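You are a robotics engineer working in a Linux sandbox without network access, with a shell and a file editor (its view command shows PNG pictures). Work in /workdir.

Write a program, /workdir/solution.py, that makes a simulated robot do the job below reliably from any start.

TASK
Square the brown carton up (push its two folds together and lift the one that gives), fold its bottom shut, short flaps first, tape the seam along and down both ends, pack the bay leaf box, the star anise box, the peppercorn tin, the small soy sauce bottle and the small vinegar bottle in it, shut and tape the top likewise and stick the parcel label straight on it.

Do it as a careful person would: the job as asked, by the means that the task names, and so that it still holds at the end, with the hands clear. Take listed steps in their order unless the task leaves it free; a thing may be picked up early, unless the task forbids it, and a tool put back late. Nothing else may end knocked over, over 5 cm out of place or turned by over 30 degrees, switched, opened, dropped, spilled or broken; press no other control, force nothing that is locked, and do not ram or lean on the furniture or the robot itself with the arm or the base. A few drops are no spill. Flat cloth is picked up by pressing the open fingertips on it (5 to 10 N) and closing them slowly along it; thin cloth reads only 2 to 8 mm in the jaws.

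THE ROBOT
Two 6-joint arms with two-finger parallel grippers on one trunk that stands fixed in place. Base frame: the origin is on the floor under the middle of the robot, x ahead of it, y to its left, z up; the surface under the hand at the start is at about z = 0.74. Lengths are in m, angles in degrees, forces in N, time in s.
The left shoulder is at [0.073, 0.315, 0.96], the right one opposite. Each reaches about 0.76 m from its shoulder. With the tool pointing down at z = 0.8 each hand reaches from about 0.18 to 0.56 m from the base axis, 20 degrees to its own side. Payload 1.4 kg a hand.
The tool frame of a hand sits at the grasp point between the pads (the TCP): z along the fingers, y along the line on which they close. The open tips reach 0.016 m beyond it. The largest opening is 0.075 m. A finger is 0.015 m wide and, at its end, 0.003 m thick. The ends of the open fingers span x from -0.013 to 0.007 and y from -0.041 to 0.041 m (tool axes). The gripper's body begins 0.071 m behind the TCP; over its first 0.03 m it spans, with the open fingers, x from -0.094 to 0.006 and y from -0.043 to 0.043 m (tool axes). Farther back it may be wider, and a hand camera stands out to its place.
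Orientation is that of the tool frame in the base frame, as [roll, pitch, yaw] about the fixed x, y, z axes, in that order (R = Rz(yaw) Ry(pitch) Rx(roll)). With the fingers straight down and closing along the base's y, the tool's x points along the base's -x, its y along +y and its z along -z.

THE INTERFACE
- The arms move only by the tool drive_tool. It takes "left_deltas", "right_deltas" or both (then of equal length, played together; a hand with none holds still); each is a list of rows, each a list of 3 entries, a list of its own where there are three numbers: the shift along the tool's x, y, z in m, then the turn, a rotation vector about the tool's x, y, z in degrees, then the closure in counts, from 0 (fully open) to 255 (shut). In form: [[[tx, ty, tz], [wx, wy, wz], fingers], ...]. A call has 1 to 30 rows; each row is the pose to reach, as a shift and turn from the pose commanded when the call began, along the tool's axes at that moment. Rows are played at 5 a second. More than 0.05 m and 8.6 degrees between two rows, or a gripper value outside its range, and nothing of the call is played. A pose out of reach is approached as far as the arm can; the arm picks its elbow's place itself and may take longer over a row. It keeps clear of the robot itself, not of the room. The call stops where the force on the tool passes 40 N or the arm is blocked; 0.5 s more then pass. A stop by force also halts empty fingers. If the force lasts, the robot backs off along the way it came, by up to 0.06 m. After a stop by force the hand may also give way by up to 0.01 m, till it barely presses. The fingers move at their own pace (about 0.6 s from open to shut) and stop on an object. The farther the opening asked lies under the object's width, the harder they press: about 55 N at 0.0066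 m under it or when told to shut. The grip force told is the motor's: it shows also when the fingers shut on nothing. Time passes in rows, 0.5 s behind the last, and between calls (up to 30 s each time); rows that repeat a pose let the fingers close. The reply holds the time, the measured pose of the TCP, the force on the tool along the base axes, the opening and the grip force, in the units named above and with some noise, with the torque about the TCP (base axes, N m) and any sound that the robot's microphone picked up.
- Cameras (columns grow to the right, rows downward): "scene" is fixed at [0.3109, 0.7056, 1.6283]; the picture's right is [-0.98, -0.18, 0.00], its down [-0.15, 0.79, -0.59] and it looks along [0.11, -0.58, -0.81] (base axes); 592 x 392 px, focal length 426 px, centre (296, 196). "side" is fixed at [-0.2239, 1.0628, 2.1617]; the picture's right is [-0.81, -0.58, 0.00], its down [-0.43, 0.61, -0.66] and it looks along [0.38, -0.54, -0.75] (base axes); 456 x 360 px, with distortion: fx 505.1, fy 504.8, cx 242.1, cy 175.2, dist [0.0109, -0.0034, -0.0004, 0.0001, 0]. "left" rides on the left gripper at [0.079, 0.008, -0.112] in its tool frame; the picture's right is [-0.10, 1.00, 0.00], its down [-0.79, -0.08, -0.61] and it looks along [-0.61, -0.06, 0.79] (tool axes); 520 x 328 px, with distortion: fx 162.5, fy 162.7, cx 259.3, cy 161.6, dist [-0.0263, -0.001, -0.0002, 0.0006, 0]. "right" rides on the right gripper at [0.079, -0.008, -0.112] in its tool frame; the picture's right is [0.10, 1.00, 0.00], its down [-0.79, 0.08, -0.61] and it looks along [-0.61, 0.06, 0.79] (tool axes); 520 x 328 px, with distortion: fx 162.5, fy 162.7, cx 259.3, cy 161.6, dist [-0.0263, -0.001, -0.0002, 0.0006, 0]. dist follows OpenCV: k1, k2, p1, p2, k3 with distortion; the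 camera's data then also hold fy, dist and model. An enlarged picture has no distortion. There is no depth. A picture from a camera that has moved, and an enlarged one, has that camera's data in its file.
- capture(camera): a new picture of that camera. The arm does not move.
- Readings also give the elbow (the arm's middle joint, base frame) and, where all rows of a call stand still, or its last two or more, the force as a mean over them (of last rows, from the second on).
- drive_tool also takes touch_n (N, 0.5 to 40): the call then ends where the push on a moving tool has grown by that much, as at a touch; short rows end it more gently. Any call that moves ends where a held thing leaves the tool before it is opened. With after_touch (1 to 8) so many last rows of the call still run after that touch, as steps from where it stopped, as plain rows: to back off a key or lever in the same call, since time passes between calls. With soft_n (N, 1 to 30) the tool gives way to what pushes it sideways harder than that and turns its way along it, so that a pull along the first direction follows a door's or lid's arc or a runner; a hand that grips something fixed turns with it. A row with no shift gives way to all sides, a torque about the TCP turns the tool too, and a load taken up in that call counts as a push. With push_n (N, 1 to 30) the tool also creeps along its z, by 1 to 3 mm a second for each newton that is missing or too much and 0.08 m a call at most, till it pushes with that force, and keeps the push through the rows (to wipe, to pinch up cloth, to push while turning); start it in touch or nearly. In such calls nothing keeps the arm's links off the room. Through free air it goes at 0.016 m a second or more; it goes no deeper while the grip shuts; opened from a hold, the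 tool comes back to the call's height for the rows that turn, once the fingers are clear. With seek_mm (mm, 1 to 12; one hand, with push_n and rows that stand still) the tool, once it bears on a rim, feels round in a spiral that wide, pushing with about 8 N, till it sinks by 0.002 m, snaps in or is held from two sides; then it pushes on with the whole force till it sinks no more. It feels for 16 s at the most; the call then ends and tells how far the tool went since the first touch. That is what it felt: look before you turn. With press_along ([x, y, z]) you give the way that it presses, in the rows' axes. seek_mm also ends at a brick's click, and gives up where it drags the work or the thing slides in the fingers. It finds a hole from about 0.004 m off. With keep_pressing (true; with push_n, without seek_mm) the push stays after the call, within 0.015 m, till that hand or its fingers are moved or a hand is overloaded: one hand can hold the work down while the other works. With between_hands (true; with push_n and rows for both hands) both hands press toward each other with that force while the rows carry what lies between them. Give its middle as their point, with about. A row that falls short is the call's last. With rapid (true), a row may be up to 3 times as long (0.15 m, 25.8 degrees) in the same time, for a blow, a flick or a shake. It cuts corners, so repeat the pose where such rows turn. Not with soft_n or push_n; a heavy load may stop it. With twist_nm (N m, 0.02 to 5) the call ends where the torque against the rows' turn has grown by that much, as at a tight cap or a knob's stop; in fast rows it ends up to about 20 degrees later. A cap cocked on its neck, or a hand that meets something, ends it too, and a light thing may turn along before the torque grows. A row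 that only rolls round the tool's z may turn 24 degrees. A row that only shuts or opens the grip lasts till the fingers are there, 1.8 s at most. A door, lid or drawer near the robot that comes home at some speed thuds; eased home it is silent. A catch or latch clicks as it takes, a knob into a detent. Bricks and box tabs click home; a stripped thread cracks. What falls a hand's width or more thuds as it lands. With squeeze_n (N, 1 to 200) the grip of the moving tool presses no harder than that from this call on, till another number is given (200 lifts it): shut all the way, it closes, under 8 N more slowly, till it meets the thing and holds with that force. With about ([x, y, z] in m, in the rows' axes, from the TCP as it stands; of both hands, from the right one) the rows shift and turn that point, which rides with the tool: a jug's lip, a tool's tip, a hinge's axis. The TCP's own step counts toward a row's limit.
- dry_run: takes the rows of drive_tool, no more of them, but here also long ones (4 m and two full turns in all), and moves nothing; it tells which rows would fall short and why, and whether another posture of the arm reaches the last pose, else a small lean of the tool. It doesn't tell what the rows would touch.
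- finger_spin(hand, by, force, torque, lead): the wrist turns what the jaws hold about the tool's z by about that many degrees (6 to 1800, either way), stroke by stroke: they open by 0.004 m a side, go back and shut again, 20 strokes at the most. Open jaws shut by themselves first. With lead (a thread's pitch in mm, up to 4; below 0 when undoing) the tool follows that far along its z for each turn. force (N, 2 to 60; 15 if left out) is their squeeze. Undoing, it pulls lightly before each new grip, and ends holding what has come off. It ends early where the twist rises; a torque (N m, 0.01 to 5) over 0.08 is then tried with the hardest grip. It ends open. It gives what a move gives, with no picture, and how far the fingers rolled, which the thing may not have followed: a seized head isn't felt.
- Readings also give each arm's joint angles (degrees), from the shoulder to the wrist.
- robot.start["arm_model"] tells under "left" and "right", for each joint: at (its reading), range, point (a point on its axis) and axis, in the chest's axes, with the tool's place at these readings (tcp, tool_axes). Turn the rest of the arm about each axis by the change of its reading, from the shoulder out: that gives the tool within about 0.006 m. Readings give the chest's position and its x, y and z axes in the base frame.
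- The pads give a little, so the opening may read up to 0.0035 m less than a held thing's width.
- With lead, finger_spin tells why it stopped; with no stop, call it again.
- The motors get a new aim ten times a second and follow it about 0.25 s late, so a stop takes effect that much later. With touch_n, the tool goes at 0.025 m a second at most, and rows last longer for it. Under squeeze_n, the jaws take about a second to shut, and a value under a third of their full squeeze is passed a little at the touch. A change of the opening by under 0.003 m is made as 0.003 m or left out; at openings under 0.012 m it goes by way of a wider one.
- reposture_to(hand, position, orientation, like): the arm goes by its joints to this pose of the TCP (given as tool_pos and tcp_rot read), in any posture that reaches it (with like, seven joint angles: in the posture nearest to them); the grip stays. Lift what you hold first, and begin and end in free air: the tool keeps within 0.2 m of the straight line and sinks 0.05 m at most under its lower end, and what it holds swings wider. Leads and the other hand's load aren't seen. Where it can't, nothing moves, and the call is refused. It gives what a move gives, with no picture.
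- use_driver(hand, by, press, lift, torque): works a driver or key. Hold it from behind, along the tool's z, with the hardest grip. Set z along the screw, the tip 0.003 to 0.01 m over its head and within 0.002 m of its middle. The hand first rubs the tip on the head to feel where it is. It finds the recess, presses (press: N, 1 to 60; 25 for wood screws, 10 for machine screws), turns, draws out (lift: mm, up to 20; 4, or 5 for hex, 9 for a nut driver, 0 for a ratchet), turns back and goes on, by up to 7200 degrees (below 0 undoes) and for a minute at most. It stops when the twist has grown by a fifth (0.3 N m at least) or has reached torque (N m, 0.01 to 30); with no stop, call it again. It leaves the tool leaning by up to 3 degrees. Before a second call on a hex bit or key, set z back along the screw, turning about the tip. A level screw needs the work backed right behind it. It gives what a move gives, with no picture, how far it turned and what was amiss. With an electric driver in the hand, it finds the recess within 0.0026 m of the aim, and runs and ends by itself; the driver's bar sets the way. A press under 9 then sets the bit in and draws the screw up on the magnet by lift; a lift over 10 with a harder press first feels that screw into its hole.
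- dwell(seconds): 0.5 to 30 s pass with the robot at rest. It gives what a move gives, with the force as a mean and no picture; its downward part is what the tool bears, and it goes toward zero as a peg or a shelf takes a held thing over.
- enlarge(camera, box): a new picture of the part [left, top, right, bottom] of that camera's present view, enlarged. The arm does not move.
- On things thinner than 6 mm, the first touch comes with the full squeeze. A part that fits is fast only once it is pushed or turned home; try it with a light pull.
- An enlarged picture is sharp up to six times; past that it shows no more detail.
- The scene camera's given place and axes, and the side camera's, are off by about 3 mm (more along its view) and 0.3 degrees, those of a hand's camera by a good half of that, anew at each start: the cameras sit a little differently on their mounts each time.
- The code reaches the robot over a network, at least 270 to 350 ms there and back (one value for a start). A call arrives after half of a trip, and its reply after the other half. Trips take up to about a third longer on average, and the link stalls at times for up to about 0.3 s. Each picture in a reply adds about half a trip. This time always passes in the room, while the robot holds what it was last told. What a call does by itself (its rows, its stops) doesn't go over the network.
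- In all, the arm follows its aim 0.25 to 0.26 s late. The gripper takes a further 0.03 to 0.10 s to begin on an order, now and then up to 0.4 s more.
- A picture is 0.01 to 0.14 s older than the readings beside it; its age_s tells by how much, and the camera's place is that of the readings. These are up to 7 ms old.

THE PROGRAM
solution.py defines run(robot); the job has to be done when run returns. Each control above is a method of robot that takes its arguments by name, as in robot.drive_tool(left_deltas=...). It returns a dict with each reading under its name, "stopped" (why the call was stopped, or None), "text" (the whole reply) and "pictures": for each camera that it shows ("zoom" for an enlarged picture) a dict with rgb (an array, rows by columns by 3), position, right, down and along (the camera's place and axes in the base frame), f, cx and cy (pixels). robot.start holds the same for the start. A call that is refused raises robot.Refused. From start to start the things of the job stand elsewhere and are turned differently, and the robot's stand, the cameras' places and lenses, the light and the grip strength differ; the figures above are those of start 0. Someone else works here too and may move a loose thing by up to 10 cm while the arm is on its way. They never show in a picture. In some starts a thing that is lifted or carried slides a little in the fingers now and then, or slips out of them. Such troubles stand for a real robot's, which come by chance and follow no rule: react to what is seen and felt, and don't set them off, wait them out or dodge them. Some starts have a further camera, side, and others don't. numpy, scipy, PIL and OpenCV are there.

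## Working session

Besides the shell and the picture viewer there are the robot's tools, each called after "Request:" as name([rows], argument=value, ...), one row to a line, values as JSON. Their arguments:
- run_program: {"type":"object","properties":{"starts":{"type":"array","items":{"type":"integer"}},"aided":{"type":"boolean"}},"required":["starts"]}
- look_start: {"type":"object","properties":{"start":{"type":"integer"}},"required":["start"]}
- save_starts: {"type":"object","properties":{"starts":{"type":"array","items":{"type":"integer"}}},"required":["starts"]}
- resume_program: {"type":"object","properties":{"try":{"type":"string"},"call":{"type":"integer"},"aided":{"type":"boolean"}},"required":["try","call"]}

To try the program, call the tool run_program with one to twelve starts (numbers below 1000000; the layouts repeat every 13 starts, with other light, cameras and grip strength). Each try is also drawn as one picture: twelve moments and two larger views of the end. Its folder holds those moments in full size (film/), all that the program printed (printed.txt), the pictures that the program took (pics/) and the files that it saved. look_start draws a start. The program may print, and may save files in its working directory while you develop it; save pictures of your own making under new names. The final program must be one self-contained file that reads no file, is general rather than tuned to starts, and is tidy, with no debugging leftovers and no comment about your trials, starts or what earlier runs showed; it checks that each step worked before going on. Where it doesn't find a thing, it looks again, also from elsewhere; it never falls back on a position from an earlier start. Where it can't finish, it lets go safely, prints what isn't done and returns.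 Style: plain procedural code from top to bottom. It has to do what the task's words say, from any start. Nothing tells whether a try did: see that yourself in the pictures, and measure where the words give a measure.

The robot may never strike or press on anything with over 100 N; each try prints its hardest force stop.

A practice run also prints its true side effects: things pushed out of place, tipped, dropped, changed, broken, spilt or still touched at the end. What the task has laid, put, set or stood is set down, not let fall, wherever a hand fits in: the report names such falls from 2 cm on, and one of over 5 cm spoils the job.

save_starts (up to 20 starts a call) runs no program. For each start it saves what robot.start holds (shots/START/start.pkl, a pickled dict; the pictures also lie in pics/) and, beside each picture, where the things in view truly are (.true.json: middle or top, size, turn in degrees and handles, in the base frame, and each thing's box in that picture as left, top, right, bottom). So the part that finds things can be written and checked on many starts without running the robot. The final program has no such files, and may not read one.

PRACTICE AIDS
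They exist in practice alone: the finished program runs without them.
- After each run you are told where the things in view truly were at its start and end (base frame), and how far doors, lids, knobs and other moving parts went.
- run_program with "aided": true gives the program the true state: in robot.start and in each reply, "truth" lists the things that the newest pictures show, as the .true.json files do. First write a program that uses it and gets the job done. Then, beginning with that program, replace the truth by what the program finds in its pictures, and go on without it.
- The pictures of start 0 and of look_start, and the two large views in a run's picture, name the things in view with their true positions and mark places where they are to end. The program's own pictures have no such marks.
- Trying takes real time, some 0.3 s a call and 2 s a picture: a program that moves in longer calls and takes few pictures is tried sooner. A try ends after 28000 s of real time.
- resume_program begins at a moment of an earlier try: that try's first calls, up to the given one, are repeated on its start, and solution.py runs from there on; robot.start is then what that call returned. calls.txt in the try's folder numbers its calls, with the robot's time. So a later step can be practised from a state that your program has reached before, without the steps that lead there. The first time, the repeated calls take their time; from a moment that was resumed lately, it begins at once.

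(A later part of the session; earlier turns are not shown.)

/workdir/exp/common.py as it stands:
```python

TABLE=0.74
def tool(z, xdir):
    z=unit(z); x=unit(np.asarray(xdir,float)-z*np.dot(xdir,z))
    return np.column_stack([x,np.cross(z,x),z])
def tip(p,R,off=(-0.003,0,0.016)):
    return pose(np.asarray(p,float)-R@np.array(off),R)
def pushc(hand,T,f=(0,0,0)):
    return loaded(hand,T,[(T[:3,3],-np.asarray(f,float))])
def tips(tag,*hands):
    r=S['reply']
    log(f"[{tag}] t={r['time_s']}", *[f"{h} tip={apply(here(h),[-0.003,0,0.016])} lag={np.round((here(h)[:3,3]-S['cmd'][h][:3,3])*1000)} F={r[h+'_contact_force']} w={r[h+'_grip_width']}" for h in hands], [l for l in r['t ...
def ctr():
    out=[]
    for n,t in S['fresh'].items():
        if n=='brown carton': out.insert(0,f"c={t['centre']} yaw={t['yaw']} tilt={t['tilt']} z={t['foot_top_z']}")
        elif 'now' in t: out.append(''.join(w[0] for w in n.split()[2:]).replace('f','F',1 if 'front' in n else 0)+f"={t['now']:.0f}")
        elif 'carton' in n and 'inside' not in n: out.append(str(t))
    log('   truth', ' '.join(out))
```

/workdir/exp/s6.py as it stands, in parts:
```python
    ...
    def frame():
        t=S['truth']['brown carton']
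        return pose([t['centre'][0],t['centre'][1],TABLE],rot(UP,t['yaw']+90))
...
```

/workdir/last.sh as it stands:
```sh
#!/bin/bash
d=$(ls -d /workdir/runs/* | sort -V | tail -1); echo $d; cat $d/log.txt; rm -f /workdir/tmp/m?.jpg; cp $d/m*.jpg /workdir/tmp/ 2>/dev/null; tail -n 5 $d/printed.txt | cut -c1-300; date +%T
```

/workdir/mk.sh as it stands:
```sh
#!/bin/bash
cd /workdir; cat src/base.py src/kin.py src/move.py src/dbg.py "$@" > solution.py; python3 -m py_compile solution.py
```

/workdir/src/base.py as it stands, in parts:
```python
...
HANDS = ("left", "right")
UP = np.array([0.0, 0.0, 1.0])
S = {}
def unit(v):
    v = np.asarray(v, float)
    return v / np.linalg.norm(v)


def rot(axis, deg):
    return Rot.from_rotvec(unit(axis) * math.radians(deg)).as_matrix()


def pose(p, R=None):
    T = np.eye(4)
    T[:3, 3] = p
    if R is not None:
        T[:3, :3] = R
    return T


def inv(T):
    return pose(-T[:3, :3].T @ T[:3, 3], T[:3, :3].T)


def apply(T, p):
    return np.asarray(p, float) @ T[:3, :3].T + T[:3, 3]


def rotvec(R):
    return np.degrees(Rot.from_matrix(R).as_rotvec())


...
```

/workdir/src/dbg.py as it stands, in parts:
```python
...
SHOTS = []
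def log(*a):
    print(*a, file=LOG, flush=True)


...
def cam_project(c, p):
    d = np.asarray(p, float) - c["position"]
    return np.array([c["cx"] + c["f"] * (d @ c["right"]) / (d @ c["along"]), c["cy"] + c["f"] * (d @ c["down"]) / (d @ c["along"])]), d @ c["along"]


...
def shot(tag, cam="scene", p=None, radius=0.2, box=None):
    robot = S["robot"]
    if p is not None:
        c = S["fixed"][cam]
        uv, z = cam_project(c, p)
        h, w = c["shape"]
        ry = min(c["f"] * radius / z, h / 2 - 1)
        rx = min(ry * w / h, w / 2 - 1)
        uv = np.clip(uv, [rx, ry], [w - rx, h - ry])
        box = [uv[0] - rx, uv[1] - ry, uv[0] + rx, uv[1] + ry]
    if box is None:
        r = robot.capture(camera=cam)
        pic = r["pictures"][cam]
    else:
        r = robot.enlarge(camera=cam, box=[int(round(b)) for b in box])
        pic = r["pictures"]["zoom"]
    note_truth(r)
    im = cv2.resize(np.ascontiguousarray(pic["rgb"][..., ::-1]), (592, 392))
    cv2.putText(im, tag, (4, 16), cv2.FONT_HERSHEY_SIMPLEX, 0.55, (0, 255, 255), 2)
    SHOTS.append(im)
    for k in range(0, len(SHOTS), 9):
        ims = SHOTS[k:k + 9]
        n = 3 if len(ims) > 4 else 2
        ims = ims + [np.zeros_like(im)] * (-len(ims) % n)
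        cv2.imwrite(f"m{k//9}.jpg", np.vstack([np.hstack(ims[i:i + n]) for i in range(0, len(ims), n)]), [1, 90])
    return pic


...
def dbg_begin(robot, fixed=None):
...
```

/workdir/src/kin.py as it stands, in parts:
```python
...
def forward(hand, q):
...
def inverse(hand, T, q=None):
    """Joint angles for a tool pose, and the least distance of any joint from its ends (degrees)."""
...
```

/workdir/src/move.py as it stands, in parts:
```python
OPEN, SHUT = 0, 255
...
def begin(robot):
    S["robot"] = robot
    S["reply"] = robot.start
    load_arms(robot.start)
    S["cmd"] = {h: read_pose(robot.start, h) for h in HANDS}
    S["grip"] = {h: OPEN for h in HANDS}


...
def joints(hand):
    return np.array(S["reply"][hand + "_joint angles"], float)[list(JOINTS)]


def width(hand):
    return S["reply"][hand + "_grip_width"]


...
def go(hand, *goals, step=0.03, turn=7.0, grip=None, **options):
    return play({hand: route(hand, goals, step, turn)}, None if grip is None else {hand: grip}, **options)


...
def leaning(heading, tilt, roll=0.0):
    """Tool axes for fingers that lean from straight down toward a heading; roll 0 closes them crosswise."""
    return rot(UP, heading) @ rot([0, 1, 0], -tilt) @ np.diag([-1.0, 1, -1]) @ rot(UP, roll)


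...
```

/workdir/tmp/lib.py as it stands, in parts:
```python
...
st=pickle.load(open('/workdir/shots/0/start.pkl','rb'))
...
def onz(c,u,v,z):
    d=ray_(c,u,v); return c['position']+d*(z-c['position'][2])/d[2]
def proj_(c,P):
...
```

```bash
cd /workdir
cat runs/021_start0/calls.txt | tr '\n' ';' | cut -c500-; echo; python3 - <<'EOF'
exec(open('/workdir/tmp/lib.py').read())
for h in HANDS:
    a=S['arm'][h]; print(h,a['at'],a['low'],a['high'])
    q=np.array([0,0,90,0,90,0.])
    T,p,ax=forward(h,q)
    print(T); print(p); print(ax); print('in tool',apply(inv(T),p))
print(st['arm_model']['left'].keys())
EOF
python3 -c "
import cv2,numpy as np,glob
fs=sorted(glob.glob('/workdir/runs/0[01]*/film/*'))
print(len(fs),fs[-15:])
print(cv2.imread(fs[-1]).shape)"
```

```text
27 73.4 s drive_tool;28 73.8 s capture;29 84.8 s dwell;30 85.2 s capture;31 92.4 s drive_tool;32 93.9 s drive_tool;33 94.2 s capture;34 125.3 s dwell;35 156.2 s dwell;36 187.1 s dwell;37 187.5 s capture;38 191.8 s drive_tool;39 192.1 s capture;40 203.2 s dwell;41 203.6 s capture;42 210.6 s drive_tool;43 212.1 s drive_tool;44 212.7 s capture;45 214.7 s dwell;46 215.1 s capture;47 219.4 s drive_tool;48 219.8 s capture;49 230.8 s dwell;50 231.2 s capture;51 238.3 s drive_tool;52 239.8 s drive_tool;53 240.1 s capture;

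left [-48.36   3.16 100.33  76.04  90.49 -48.26] [-148.  -88.    2.  -88.    2. -118.] [173. 118. 175.  88. 178. 118.]
[[ 0.     -0.      1.      0.5654]
 [-0.      1.      0.      0.3001]
 [-1.     -0.      0.      1.2402]
 [ 0.      0.      0.      1.    ]]
[[0.0601 0.3    0.9192]
 [0.0801 0.3    0.9601]
 [0.0801 0.3    1.2241]
 [0.325  0.3    1.2841]
 [0.3991 0.3    1.3236]
 [0.4343 0.3    1.2841]]
[[ 0.      0.     -1.    ]
 [-0.0001  1.      0.    ]
 [-0.0001  1.     -0.    ]
 [-0.0001  1.      0.    ]
 [ 0.      0.      1.    ]
 [-1.     -0.     -0.    ]]
in tool [[ 0.321  -0.     -0.5053]
 [ 0.2801 -0.0001 -0.4853]
 [ 0.016  -0.0001 -0.4853]
 [-0.0439 -0.     -0.2404]
 [-0.0835 -0.0001 -0.1663]
 [-0.044  -0.     -0.131 ]]
right [-18.36   6.26  97.1   77.04  90.79 -18.29] [-148.  -88.    2.  -88.    2. -118.] [173. 118. 175.  88. 178. 118.]
[[-0.      0.0001  1.      0.5654]
 [-0.      1.     -0.0001 -0.3   ]
 [-1.     -0.     -0.      1.2401]
 [ 0.      0.      0.      1.    ]]
[[ 0.0601 -0.3     0.9192]
 [ 0.0801 -0.3     0.9601]
 [ 0.0801 -0.2999  1.2241]
 [ 0.3251 -0.3     1.2841]
 [ 0.3991 -0.3     1.3236]
 [ 0.4344 -0.3     1.2841]]
[[ 0.      0.      1.    ]
 [ 0.      1.      0.    ]
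 [ 0.      1.      0.    ]
 [ 0.      1.      0.    ]
 [-0.      0.     -1.    ]
 [ 1.     -0.0001  0.    ]]
in tool [[ 0.3209 -0.     -0.5053]
 [ 0.28   -0.     -0.4853]
 [ 0.0161  0.     -0.4853]
 [-0.044  -0.     -0.2403]
 [-0.0835 -0.     -0.1663]
 [-0.044   0.     -0.131 ]]
dict_keys(['at', 'range', 'point', 'axis', 'slides', 'tcp', 'tool_axes'])
216 ['/workdir/runs/018_start0/film/09_88s.png', '/workdir/runs/018_start0/film/10_94s.png', '/workdir/runs/018_start0/film/11_102s.png', '/workdir/runs/019_start0/film/00_0s.png', '/workdir/runs/019_start0/film/01_7s.png', '/workdir/runs/019_start0/film/02_13s.png', '/workdir/runs/019_start0/film/03_13s.png', '/workdir/runs/019_start0/film/04_19s.png', '/workdir/runs/019_start0/film/05_26s.png', '/workdir/runs/019_start0/film/06_31s.png', '/workdir/runs/019_start0/film/07_37s.png', '/workdir/runs/019_start0/film/08_45s.png', '/workdir/runs/019_start0/film/09_45s.png', '/workdir/runs/019_start0/film/10_57s.png', '/workdir/runs/019_start0/film/11_58s.png']
(400, 640, 3)
```

```bash
cd /workdir && cat > src/body.py <<'EOF'


def beads(a, b, radius, radius_b=None):
    n = max(2, math.ceil(np.linalg.norm(np.subtract(b, a)) / max(0.8 * radius, 0.007)) + 1)
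    return np.column_stack([np.linspace(a, b, n), np.linspace(radius, radius_b or radius, n)])


def hand_beads(opening):
    """Balls (x, y, z, radius) that fill the gripper and its camera, in the tool frame."""
    parts = []
    for side in (-1, 1):
        y = side * opening / 2
        for x_tip, x_base in ((0.004, -0.002), (-0.003, -0.028), (-0.009, -0.055), (-0.009, -0.078)):
            z_tip = 0.014 if x_base > -0.07 else 0.0
            parts.append(beads([x_tip, y + side * 0.002, z_tip], [x_base, y + side * 0.009, -0.066], 0.002, 0.009))
    for x in (-0.008, -0.032, -0.056, -0.080):
        parts.append(beads([x, -0.031, -0.086], [x, 0.031, -0.086], 0.016))
    parts.append(beads([-0.044, 0, -0.115], [-0.044, 0, -0.17], 0.032))
    parts.append(beads([-0.01, 0, -0.125], [0.07, 0, -0.12], 0.007))
    parts.append([[0.085, 0, -0.119, 0.022]])
    return np.vstack(parts)


def arm_beads(hand, q, opening=0.0):
    """Balls that fill the arm from the elbow on, in the base frame."""
    T, p, a = forward(hand, q)
    own = hand_beads(opening)
    ahead = unit(p[3] - p[2])
    back = np.cross(ahead, a[2])
    knee = p[2] + 0.058 * back + 0.014 * ahead
    top = unit(p[4] - apply(T, [-0.044, 0, -0.166]))
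    return np.vstack([np.column_stack([apply(T, own[:, :3]), own[:, 3]]),
                      beads(p[4] + 0.005 * top, p[4] + 0.025 * top, 0.036),
                      beads(p[3] - 0.012 * a[3], p[3] + 0.012 * a[3], 0.04),
                      beads(p[3], p[4] + 0.01 * top, 0.032),
                      beads(p[3], knee, 0.036), beads(p[2] - 0.02 * a[2], p[2] + 0.02 * a[2], 0.045),
                      beads(p[2], p[1], 0.04)])


def block(T, low, high):
    """A box between two corners of frame T, as (the inverse of its middle's pose, half sizes)."""
    low, high = np.asarray(low, float), np.asarray(high, float)
    return inv(T @ pose((low + high) / 2)), np.abs(high - low) / 2


def gap(balls, blocks):
    least = 1.0
    for back, half in blocks:
        d = np.abs(apply(back, balls[:, :3])) - half
        least = min(least, (np.linalg.norm(np.maximum(d, 0), axis=1) + np.minimum(d.max(1), 0) - balls[:, 3]).min())
    return least


def gap_between(one, other):
    return (np.linalg.norm(one[:, None, :3] - other[None, :, :3], axis=2) - one[:, None, 3] - other[None, :, 3]).min()
EOF
cat > exp/b1.py <<'EOF'

def over(tag,cam,p,r):
    pic=shot(tag,cam,p,r); im=np.ascontiguousarray(pic['rgb'][...,::-1]); im=cv2.convertScaleAbs(im,alpha=1.6)
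    o=im.copy()
    for h in HANDS:
        for b in arm_beads(h,joints(h),width(h)):
            uv,z=cam_project(pic,b[:3]); cv2.circle(o,tuple(int(x) for x in uv),int(b[3]*pic['f']/z),(0,255,0),-1)
    m=(o!=im).any(2).astype(np.uint8); cs,_=cv2.findContours(m,cv2.RETR_LIST,cv2.CHAIN_APPROX_NONE); cv2.drawContours(im,cs,-1,(0,255,0),1)
    SHOTS[-1]=cv2.resize(im,(592,392))
def run(robot):
    begin(robot); dbg_begin(robot)
    go('right',pose([0.3,-0.5,1.0],leaning(-20,20)))
    for tag,R,g in (('a',leaning(-10,80),SHUT),('b',leaning(-10,80,80),SHUT),('c',leaning(-10,80,-70),OPEN),('d',leaning(-50,60,20),OPEN)):
        T=pose([0.52,0.15,1.03],R); go('left',T,grip=g); robot.dwell(seconds=0.5)
        over(tag,'scene',apply(T,[-0.03,0,-0.11]),0.14); over(tag,'side',apply(T,[-0.03,0,-0.11]),0.17)
    shot('all','side')
    for T in (pose([0.3,0.1,0.8],leaning(-30,60)),pose([0.33,0.15,0.8],leaning(0,80)),pose([0.36,0.15,0.8],leaning(0,90))):
        D=inv(S['cmd']['left'])@T
        log(inverse('left',T),robot.dry_run(left_deltas=[[D[:3,3].tolist(),rotvec(D[:3,:3]).tolist(),0]])['text'])
EOF
./mk.sh src/body.py src/gun0.py exp/common.py exp/b1.py
```

```text
(no output)
```

Request:
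run_program(starts=[0])

```text
start 0: the program ran to its end; ended at 32 s after 21 calls; force stops 0; side effects: none; picture: runs/022_start0/film.png
truly, at the start (base frame, m): brown carton middle [0.419, 0.047, 0.742], turned -91.0 degrees; bay leaf box middle [0.67, 0.404, 0.76], turned 139.0 degrees; brown carton inside top [0.375, 0.048, 0.818], turned -91.0 degrees; star anise box middle [0.585, 0.306, 0.764], turned 139.0 degrees; peppercorn tin middle [0.497, 0.33, 0.772], turned 139.0 degrees; small soy sauce bottle middle [0.633, 0.49, 0.784], turned 139.0 degrees; small vinegar bottle middle [0.564, 0.41, 0.784], turned 139.0 degrees; parcel label middle [0.461, -0.459, 0.815], turned -94.0 degrees; label feeder middle [0.487, -0.461, 0.777], turned -94.0 degrees; red tape gun middle [0.469, -0.287, 0.769], turned -4.0 degrees; brown carton right bottom flap middle [0.33, -0.136, 0.744], turned to -0.0 degrees (shut 90.0, open 0.0); brown carton back bottom flap middle [0.327, -0.101, 0.751], turned to 0.0 degrees (shut 90.0, open 0.0); brown carton back wall middle [0.416, -0.103, 0.751], turned to 178.0 degrees (shut 90.0, open 0.0); brown carton back top flap middle [0.504, -0.105, 0.751], turned to 0.0 degrees (shut 90.0, open 0.0)
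truly, at the end (base frame, m): brown carton middle [0.419, 0.047, 0.742], turned -91.0 degrees; bay leaf box middle [0.67, 0.404, 0.76], turned 139.0 degrees; brown carton inside top [0.375, 0.048, 0.818], turned -91.0 degrees; star anise box middle [0.585, 0.306, 0.764], turned 139.0 degrees; peppercorn tin middle [0.497, 0.33, 0.772], turned 139.0 degrees; small soy sauce bottle middle [0.633, 0.49, 0.784], turned 139.0 degrees; small vinegar bottle middle [0.564, 0.41, 0.784], turned 139.0 degrees; parcel label middle [0.461, -0.459, 0.815], turned -94.0 degrees; brown carton left top flap middle [0.505, 0.08, 0.748], turned to 0.0 degrees (shut 90.0, open 0.0); label feeder middle [0.487, -0.461, 0.777], turned -94.0 degrees; brown carton front top flap middle [0.508, 0.045, 0.742], turned to 0.0 degrees (shut 90.0, open 0.0); brown carton left wall middle [0.42, 0.082, 0.748], turned to 2.0 degrees (shut 90.0, open 0.0); brown carton left bottom flap middle [0.335, 0.084, 0.748], turned to 0.0 degrees (shut 90.0, open 0.0); brown carton front bottom flap middle [0.331, 0.049, 0.742], turned to 0.0 degrees (shut 90.0, open 0.0); red tape gun middle [0.469, -0.287, 0.769], turned -4.0 degrees; goods tray middle [0.596, 0.383, 0.746], turned 139.0 degrees
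truly, parts that move: brown carton right bottom flap turns from 90 (shut) to 0 (open) degrees: -0 at the start, -0 to -0 on the way, -0 at the end; brown carton back bottom flap turns from 90 (shut) to 0 (open) degrees: 0 at the start, 0 to 0 on the way, 0 at the end; brown carton back wall turns from 90 (shut) to 0 (open) degrees: 178 at the start, 178 to 178 on the way, 178 at the end; brown carton back top flap turns from 90 (shut) to 0 (open) degrees: 0 at the start, 0 to 0 on the way, 0 at the end; brown carton left top flap turns from 90 (shut) to 0 (open) degrees: 0 at the start, 0 to 0 on the way, 0 at the end; brown carton front top flap turns from 90 (shut) to 0 (open) degrees: 0 at the start, 0 to 0 on the way, 0 at the end; brown carton left wall turns from 90 (shut) to 0 (open) degrees: 2 at the start, 2 to 2 on the way, 2 at the end; brown carton left bottom flap turns from 90 (shut) to 0 (open) degrees: 0 at the start, 0 to 0 on the way, 0 at the end
```

```bash
cd /workdir && ./last.sh
```

```text
/workdir/runs/022_start0
(array([ 46.0162,  18.6673, 169.3592, -67.0342, 103.8227,   8.1632]), 5.640786476200674) left hand would fall short: row 1 (row 1: the arm would meet the robot's body; short by 0.006 m and 1.0 degrees; no clear posture reaches the last pose from here; it does with the tool turned by [-6.0, 4.0, -13.0] degrees about the base axes)
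(array([  52.8378,   53.4086,  167.4214, -114.5583,  141.7023,   12.8996]), -26.55829416925438) left hand would fall short: row 1 (row 1: joint 4 at its end (1 is at the shoulder); short by 0.064 m and 13.0 degrees; no clear posture reaches the last pose from here; it does with the tool turned by [0.0, 15.0, 0.0] degrees about the base axes)
(array([  48.325 ,   69.2242,  158.2487, -137.472 ,  138.3227,   -0.0015]), -49.47200769949953) left hand would fall short: row 1 (row 1: joint 4 at its end (1 is at the shoulder); short by 0.093 m and 21.0 degrees; no clear posture reaches the last pose from here; it does with the tool turned by [0.0, 30.0, 0.0] degrees about the base axes)
12:52:05
```

View /workdir/tmp/m0.jpg

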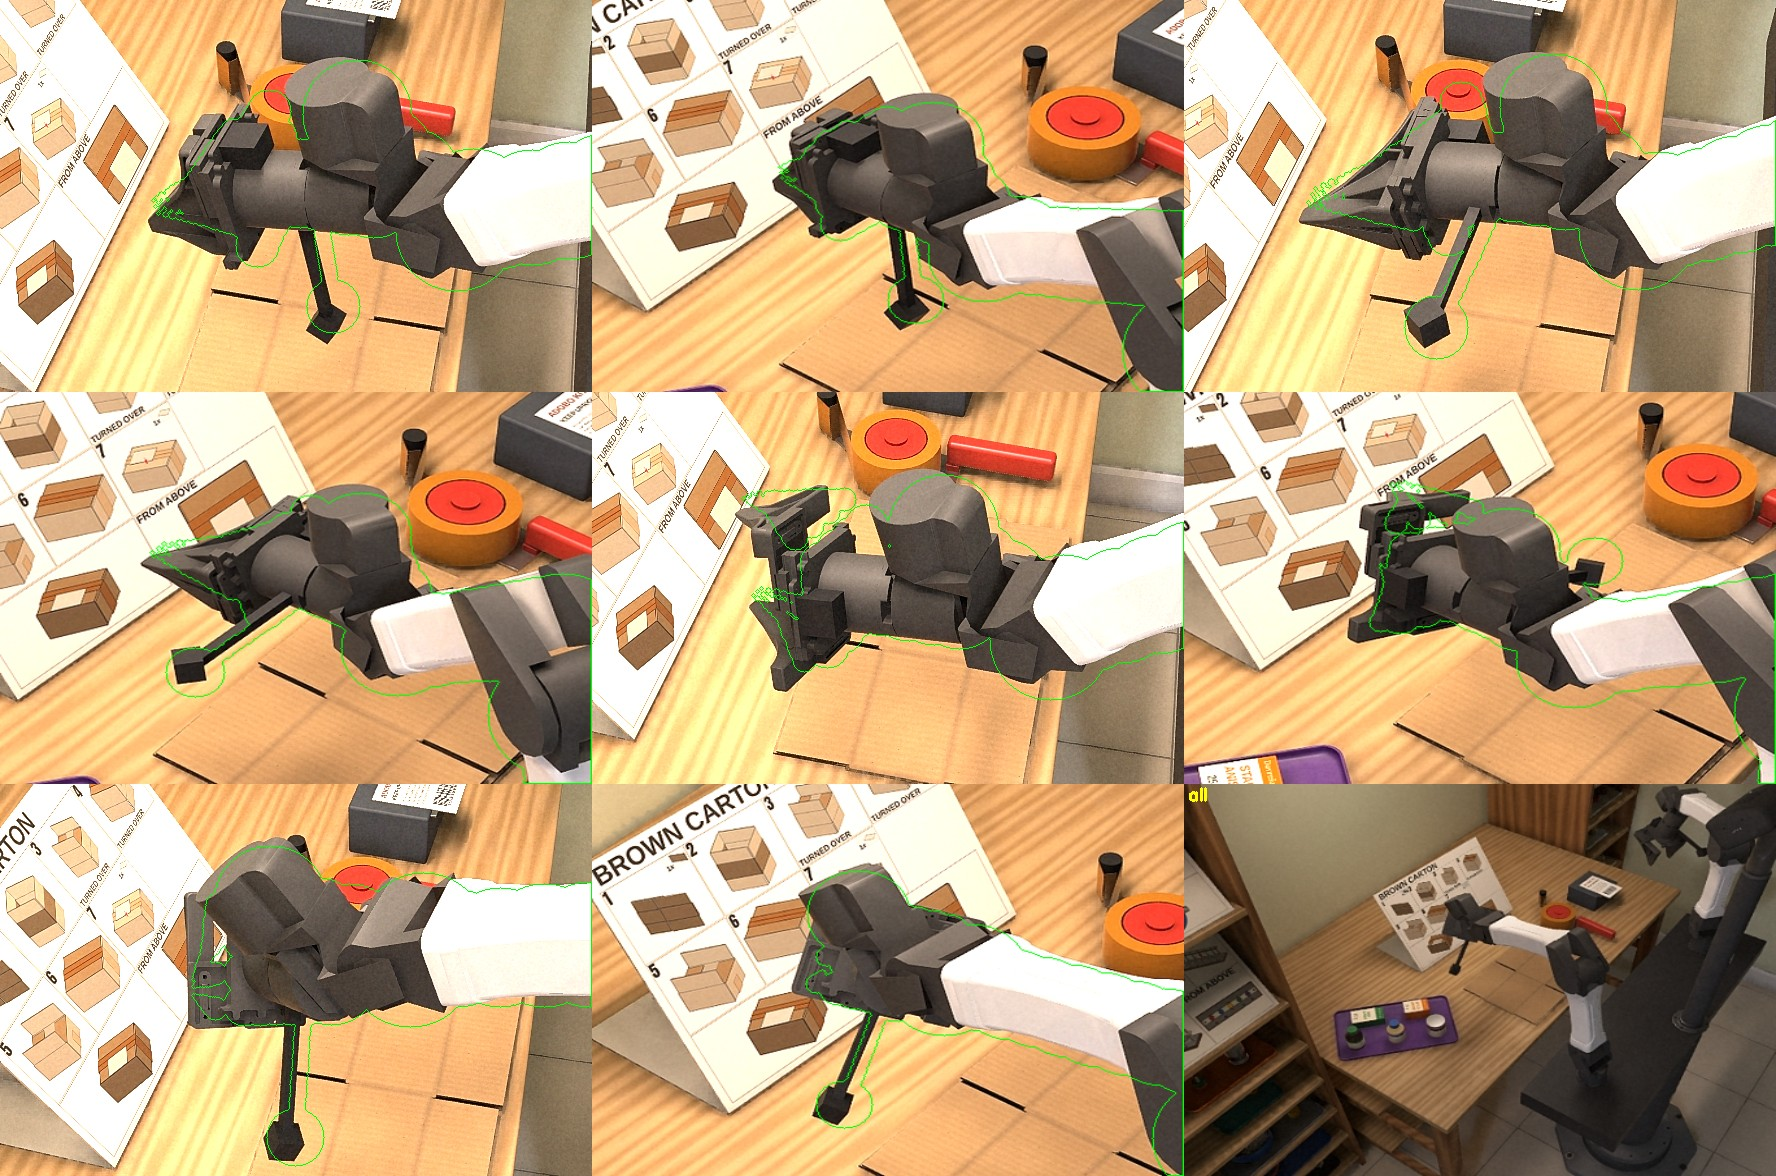

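```bash
cd /workdir && cat > tmp/lay.py <<'EOF'
exec(open('/workdir/tmp/lib.py').read())
def layout(n):
    D={}
    for f in glob.glob(f'/workdir/shots/{n}/pics/*.true.json'):
        for t in json.load(open(f))['things']: D[t['name']]=t
    return D
if __name__=='__main__':
  ims=[]
  for n in range(13):
    D=layout(n); s=pickle.load(open(f'/workdir/shots/{n}/start.pkl','rb'))
    im=np.full((330,480,3),255,np.uint8)
    def px(p): return (int(240-p[1]*350),int(320-p[0]*350))
    def rect(c,size,yaw,col):
        P=[np.array(c[:2])+(rot(UP,yaw)@np.array([a*size[0]/2,b*size[1]/2,0]))[:2] for a,b in((1,1),(1,-1),(-1,-1),(-1,1))]
        cv2.polylines(im,[np.array([px(p) for p in P])],True,col,1)
    for k,t in D.items():
        if 'size' in t and 'centre' in t and 'carton' not in k: rect(t['centre'],t['size'],t['yaw'],(200,0,0))
    t=D['brown carton']; R=rot(UP,t['yaw']+90); rect(t['centre'],[0.22,0.253],t['yaw'],(0,100,200)); rect(np.array(t['centre'])-0.075*R[:,1],[0.37,0.253],t['yaw'],(0,160,250))
    for y in (0.3,-0.3): cv2.circle(im,px((0.06,y)),4,(0,0,0),-1); cv2.circle(im,px((0.06,y)),int(0.47*350),(200,200,200),1)
    cv2.putText(im,f"{n} z0={t['centre'][2]} chest={s['chest position']}",(4,14),0,0.4,(0,0,0),1)
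    ims.append(im)
    print(n,t['centre'],t['yaw']+90,'gun',D['red tape gun']['centre'][:2],D['red tape gun']['yaw'],'tray' ,D.get('goods tray',{}).get('centre'),D['bay leaf box']['yaw'],list(s['pictures']),np.round(s['pictures']['scene']['position'],2))
  ims+=[np.zeros_like(im)]*3
  cv2.imwrite('/workdir/tmp/a.png',np.vstack([np.hstack(ims[i:i+4]) for i in range(0,16,4)]))
EOF
python3 tmp/lay.py
```

```text
0 [0.419, 0.047, 0.742] -1.0 gun [0.469, -0.287] -4.0 tray None 139.0 ['scene', 'right', 'left', 'side'] [0.31 0.71 1.63]
1 [0.515, 0.101, 0.742] 0.0 gun [0.462, -0.25] 9.0 tray None 41.0 ['scene', 'right', 'left', 'side'] [0.13 0.63 1.66]Traceback (most recent call last):
  File "/workdir/tmp/lay.py", line 22, in <module>
    print(n,t['centre'],t['yaw']+90,'gun',D['red tape gun']['centre'][:2],D['red tape gun']['yaw'],'tray' ,D.get('goods tray',{}).get('centre'),D['bay leaf box']['yaw'],list(s['pictures']),np.round(s['pictures']['scene']['position'],2))
                                          ~^^^^^^^^^^^^^^^^
KeyError: 'red tape gun'
```

View /workdir/tmp/a.png

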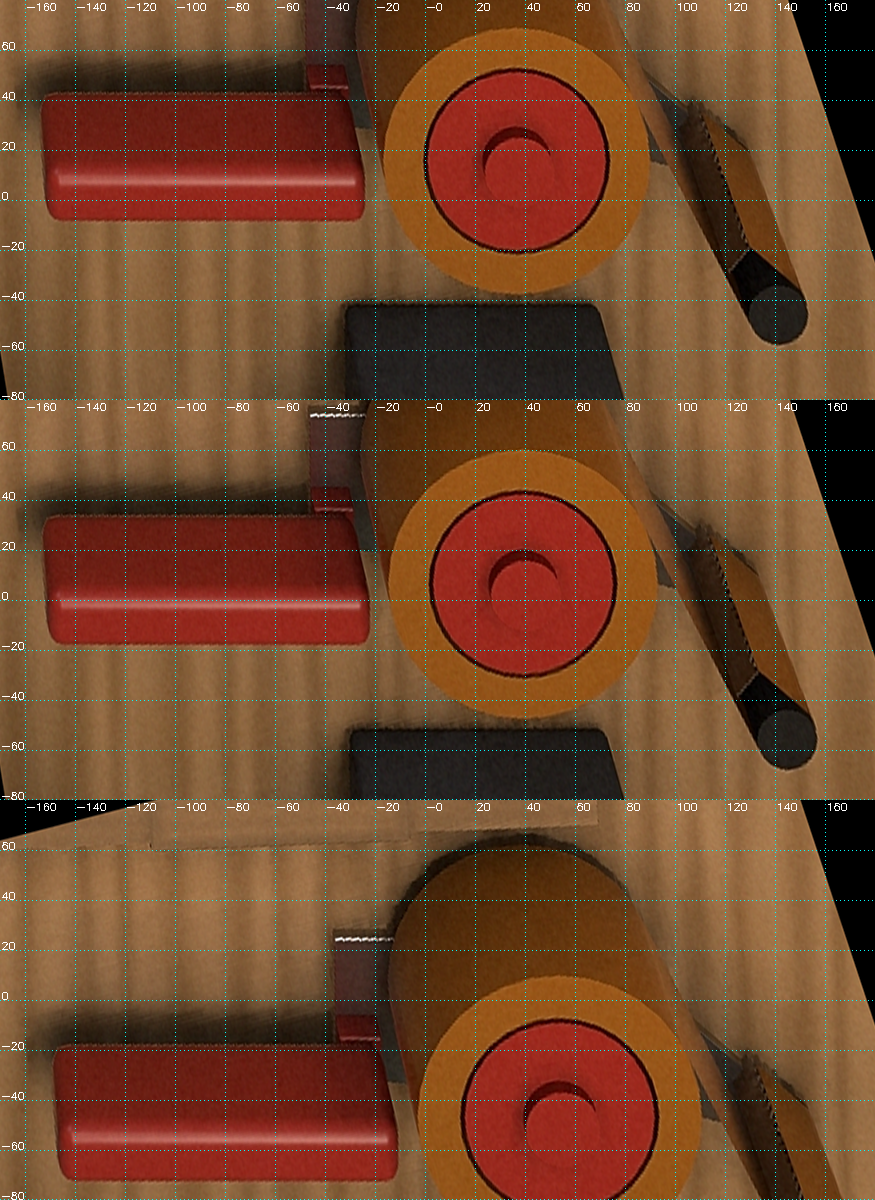

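```bash
cd /workdir && python3 - <<'EOF'
__name__='x'
exec(open('/workdir/tmp/lay.py').read())
for n in range(13): print(n,[k for k in layout(n) if 'carton' not in k])
EOF
sed -i "s/D\['red tape gun'\]\['centre'\]\[:2\],D\['red tape gun'\]\['yaw'\]/[(t['centre'][:2],t['yaw']) for k,t in D.items() if 'gun' in k]/; s/D\['bay leaf box'\]\['yaw'\]/D.get('bay leaf box',{}).get('yaw')/" tmp/lay.py; python3 tmp/lay.py
```

```text
0 ['bay leaf box', 'star anise box', 'peppercorn tin', 'small soy sauce bottle', 'small vinegar bottle', 'parcel label', 'label feeder', 'red tape gun']
1 ['bay leaf box', 'star anise box', 'peppercorn tin', 'small soy sauce bottle', 'small vinegar bottle', 'parcel label', 'red tape gun']
2 ['bay leaf box', 'star anise box', 'peppercorn tin', 'small soy sauce bottle', 'small vinegar bottle', 'parcel label']
3 ['bay leaf box', 'star anise box', 'peppercorn tin', 'small soy sauce bottle', 'small vinegar bottle', 'parcel label', 'red tape gun']
4 ['bay leaf box', 'star anise box', 'peppercorn tin', 'small soy sauce bottle', 'small vinegar bottle', 'parcel label']
5 ['bay leaf box', 'star anise box', 'peppercorn tin', 'small soy sauce bottle', 'small vinegar bottle', 'parcel label']
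6 ['bay leaf box', 'star anise box', 'peppercorn tin', 'small soy sauce bottle', 'small vinegar bottle', 'parcel label']
7 ['bay leaf box', 'star anise box', 'peppercorn tin', 'small soy sauce bottle', 'small vinegar bottle', 'parcel label', 'label feeder', 'red tape gun', 'goods tray']
8 ['bay leaf box', 'star anise box', 'peppercorn tin', 'small soy sauce bottle', 'small vinegar bottle', 'parcel label', 'red tape gun']
9 ['bay leaf box', 'star anise box', 'peppercorn tin', 'small soy sauce bottle', 'small vinegar bottle', 'parcel label', 'label feeder', 'red tape gun']
10 ['bay leaf box', 'star anise box', 'peppercorn tin', 'small soy sauce bottle', 'small vinegar bottle', 'parcel label', 'goods tray']
11 ['bay leaf box', 'star anise box', 'peppercorn tin', 'small soy sauce bottle', 'small vinegar bottle', 'parcel label', 'red tape gun']
12 ['bay leaf box', 'star anise box', 'peppercorn tin', 'small soy sauce bottle', 'small vinegar bottle', 'parcel label', 'red tape gun', 'label feeder', 'goods tray']
0 [0.419, 0.047, 0.742] -1.0 gun [([0.469, -0.287], -4.0)] tray None 139.0 ['scene', 'right', 'left', 'side'] [0.31 0.71 1.63]
1 [0.515, 0.101, 0.742] 0.0 gun [([0.462, -0.25], 9.0)] tray None 41.0 ['scene', 'right', 'left', 'side'] [0.13 0.63 1.66]
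2 [0.51, 0.1, 0.742] 0.0 gun [] tray None 132.0 ['scene', 'right', 'left', 'side'] [0.27 0.8  1.54]Traceback (most recent call last):
  File "/workdir/tmp/lay.py", line 18, in <module>
    t=D['brown carton']; R=rot(UP,t['yaw']+90); rect(t['centre'],[0.22,0.253],t['yaw'],(0,100,200)); rect(np.array(t['centre'])-0.075*R[:,1],[0.37,0.253],t['yaw'],(0,160,250))
      ~^^^^^^^^^^^^^^^^
KeyError: 'brown carton'
```

View /workdir/tmp/a.png

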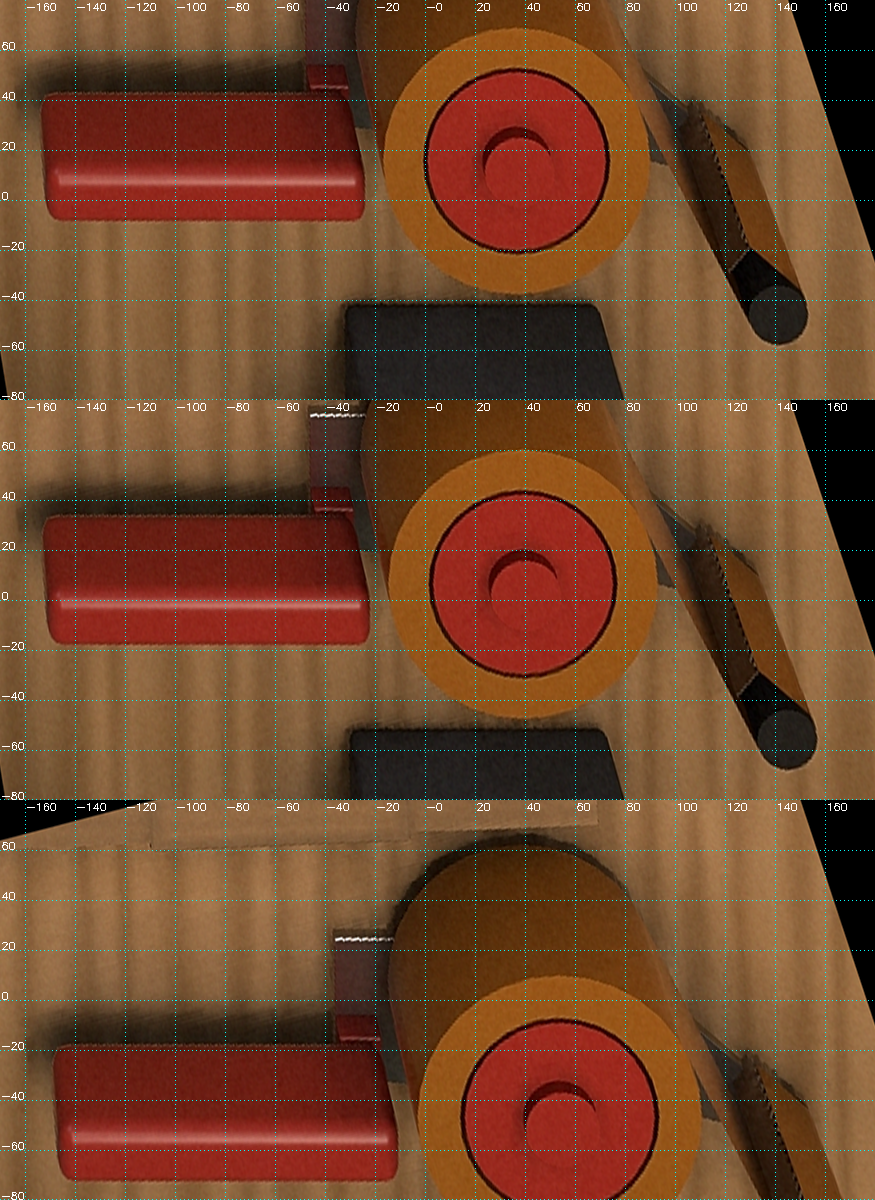

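```bash
cd /workdir && python3 - <<'EOF'
s=open('/workdir/tmp/lay.py').read()
s=s.replace("    return D\n","""    if 'brown carton' not in D:
        t=D['brown carton inside']; D['brown carton']=dict(centre=list(np.round(np.array(t['top'])+rot(UP,t['yaw']+90)@[0.044,0,-0.076],3)),yaw=t['yaw'])
    return D
""")
open('/workdir/tmp/lay.py','w').write(s)
EOF
rm tmp/a.png; python3 tmp/lay.py | cut -c1-150
```

```text
0 [0.419, 0.047, 0.742] -1.0 gun [([0.469, -0.287], -4.0)] tray None 139.0 ['scene', 'right', 'left', 'side'] [0.31 0.71 1.63]
1 [0.515, 0.101, 0.742] 0.0 gun [([0.462, -0.25], 9.0)] tray None 41.0 ['scene', 'right', 'left', 'side'] [0.13 0.63 1.66]
2 [0.51, 0.1, 0.742] 0.0 gun [] tray None 132.0 ['scene', 'right', 'left', 'side'] [0.27 0.8  1.54]
3 [np.float64(0.409), np.float64(0.2), np.float64(0.742)] 0.0 gun [([0.43, -0.16], 0.0)] tray None 118.0 ['scene', 'right', 'left', 'side'] [ 0.76 -0.
4 [0.389, 0.051, 0.742] 3.0 gun [] tray None 63.0 ['scene', 'right', 'left', 'side'] [0.21 0.65 1.66]
5 [0.398, 0.0, 0.742] -8.0 gun [] tray None 159.0 ['scene', 'right', 'left', 'side'] [ 0.62 -0.58  1.72]
6 [0.407, -0.001, 0.742] 2.0 gun [] tray None 118.0 ['scene', 'right', 'left', 'side'] [0.1  0.48 1.74]
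7 [0.388, 0.051, 0.742] -1.0 gun [([0.399, -0.29], 0.0)] tray [0.464, 0.378, 0.746] -1.0 ['scene', 'right', 'left', 'side'] [0.15 0.77 2.01]
8 [np.float64(0.409), np.float64(0.2), np.float64(0.742)] 0.0 gun [([0.409, -0.12], -7.0)] tray None 18.0 ['scene', 'right', 'left', 'side'] [0.09 0.6
9 [0.487, -0.004, 0.742] 2.0 gun [([0.508, -0.345], 4.0)] tray None 65.0 ['scene', 'right', 'left', 'side'] [ 0.94 -0.62  1.58]
10 [np.float64(0.409), np.float64(0.05), np.float64(0.742)] 0.0 gun [] tray [0.394, 0.336, 0.746] 177.0 ['scene', 'right', 'left', 'side'] [ 0.5  -0.8
11 [0.46, 0.15, 0.742] 0.0 gun [([0.452, -0.18], -1.0)] tray None -93.0 ['scene', 'right', 'left', 'side'] [0.51 1.18 1.64]
12 [np.float64(0.505), np.float64(0.056), np.float64(0.742)] -11.0 gun [([0.451, -0.284], -5.0)] tray [0.515, 0.393, 0.746] 48.0 ['scene', 'right', 'l
```

View /workdir/tmp/a.png

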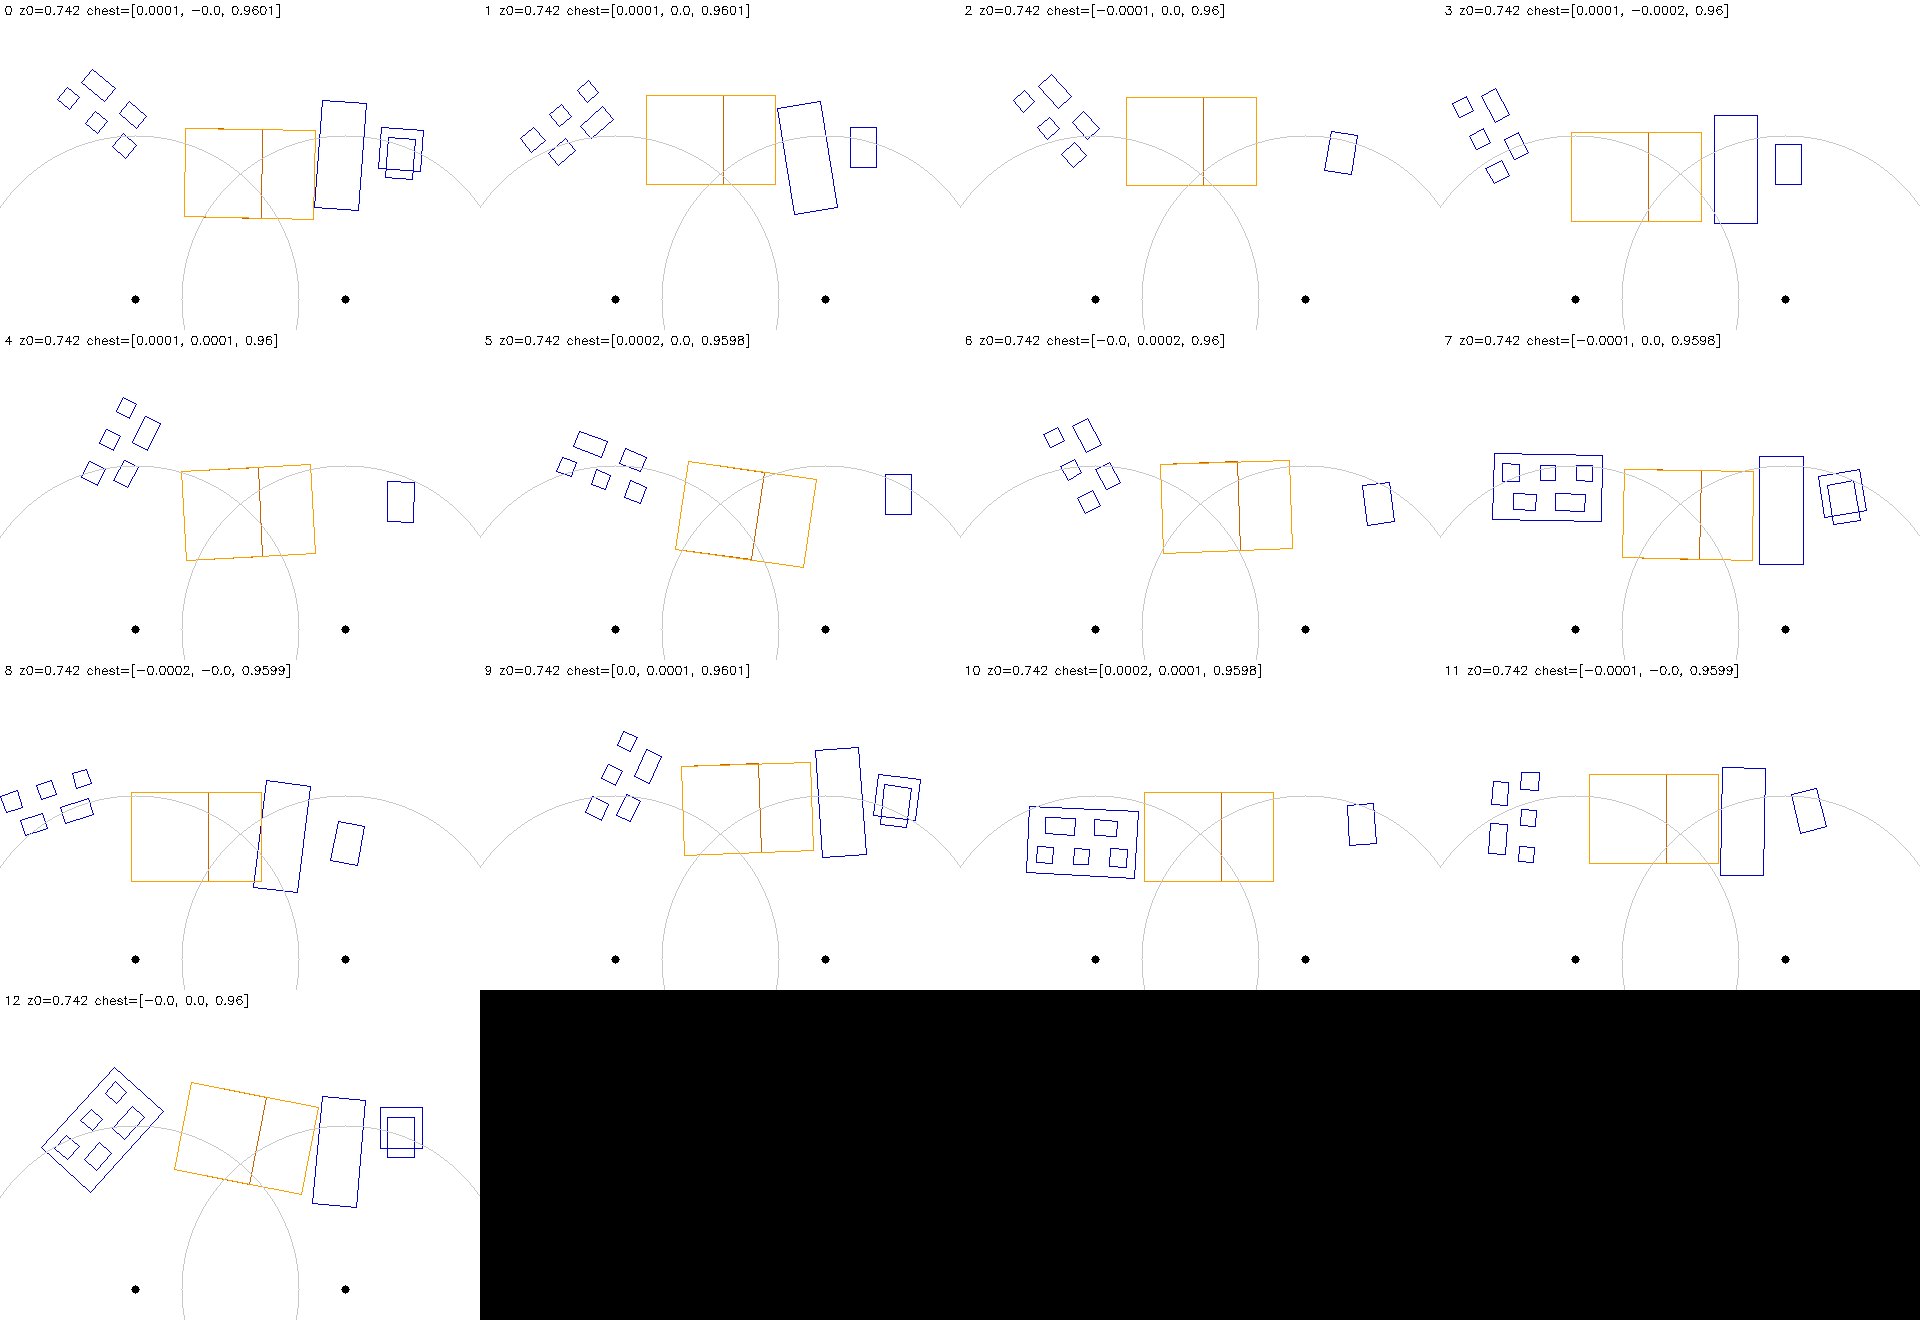

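```bash
cd /workdir && python3 - <<'EOF'
s=open('/workdir/src/body.py').read()
s=s.replace("parts.append(beads([x_tip, y + side * 0.002, z_tip], [x_base, y + side * 0.009, -0.066], 0.002, 0.009))","parts.append(beads([x_tip, y + side * 0.002, z_tip], [x_base, y + side * 0.013, -0.062], 0.002, 0.012))")
s=s.replace("((0.004, -0.002), (-0.003, -0.028), (-0.009, -0.055), (-0.009, -0.078))","((0.004, -0.005), (-0.003, -0.028), (-0.009, -0.052), (-0.009, -0.076))")
open('/workdir/src/body.py','w').write(s)
EOF
cat >> tmp/lib.py <<'EOF'
exec(open('/workdir/src/move.py').read()); exec(open('/workdir/src/body.py').read()); exec(open('/workdir/src/gun0.py').read()); exec(open('/workdir/exp/common.py').read())
SHELF=block(np.eye(4),[-0.15,-0.45,0.86],[0.15,0.45,0.9])
EOF
cat > tmp/t5.py <<'EOF'
exec(open('/workdir/tmp/lib.py').read())
def grip_R(side,psi,eps,flip):
    e=np.array([math.cos(math.radians(eps)),0,-math.sin(math.radians(eps))]); inw=np.array([0,-side,0.])
    z=math.cos(math.radians(psi))*inw+math.sin(math.radians(psi))*e
    return tool(z,flip*(e))
for flip in (1,-1):
 for psi in (15,25,35,45):
  out=[]
  for x,y in ((0.40,0.0),(0.40,0.12),(0.46,0.03),(0.52,0.03)):
    rng=[]
    for hand,side in (('left',1),('right',-1)):
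      ok=[]
      for eps in range(-60,160,10):
        T=tip([x,y+side*0.1135,0.86],grip_R(side,psi,eps,flip))
        q,m=inverse(hand,T)
        if m>4: ok.append(eps)
      rng.append(f"{min(ok)}..{max(ok)}({len(ok)})" if ok else '-')
    out.append(f"{x},{y}: "+' '.join(rng))
  print(flip,psi,' | '.join(out))
EOF
python3 tmp/t5.py
```

```text
1 15 0.4,0.0: 30..130(11) 30..130(11) | 0.4,0.12: - 30..150(13) | 0.46,0.03: 20..110(10) 20..130(12) | 0.52,0.03: 10..100(10) 10..120(12)
1 25 0.4,0.0: 30..130(11) 30..130(11) | 0.4,0.12: - 30..150(13) | 0.46,0.03: 20..110(10) 20..120(11) | 0.52,0.03: 10..100(10) 10..110(11)
1 35 0.4,0.0: 30..120(10) 30..120(10) | 0.4,0.12: 20..110(10) 30..140(12) | 0.46,0.03: 20..110(10) 20..120(11) | 0.52,0.03: 20..100(9) 20..100(9)
1 45 0.4,0.0: 30..120(10) 30..120(10) | 0.4,0.12: 20..110(10) 20..130(12) | 0.46,0.03: 20..110(10) 20..110(10) | 0.52,0.03: 20..100(9) 20..100(9)
-1 15 0.4,0.0: 20..140(13) 20..140(13) | 0.4,0.12: 20..90(8) 20..40(3) | 0.46,0.03: 10..120(12) 10..130(13) | 0.52,0.03: 0..100(11) -10..130(14)
-1 25 0.4,0.0: 20..140(13) 20..140(13) | 0.4,0.12: 20..110(10) 20..40(3) | 0.46,0.03: 10..120(12) 10..130(13) | 0.52,0.03: 0..100(11) 0..100(11)
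-1 35 0.4,0.0: 20..130(12) 20..130(12) | 0.4,0.12: 10..110(11) 20..50(4) | 0.46,0.03: 10..120(12) 20..120(11) | 0.52,0.03: 10..100(10) 10..100(10)
-1 45 0.4,0.0: 30..130(11) 30..130(11) | 0.4,0.12: 20..110(10) 20..50(4) | 0.46,0.03: 20..110(10) 20..120(11) | 0.52,0.03: 10..100(10) 10..100(10)
```

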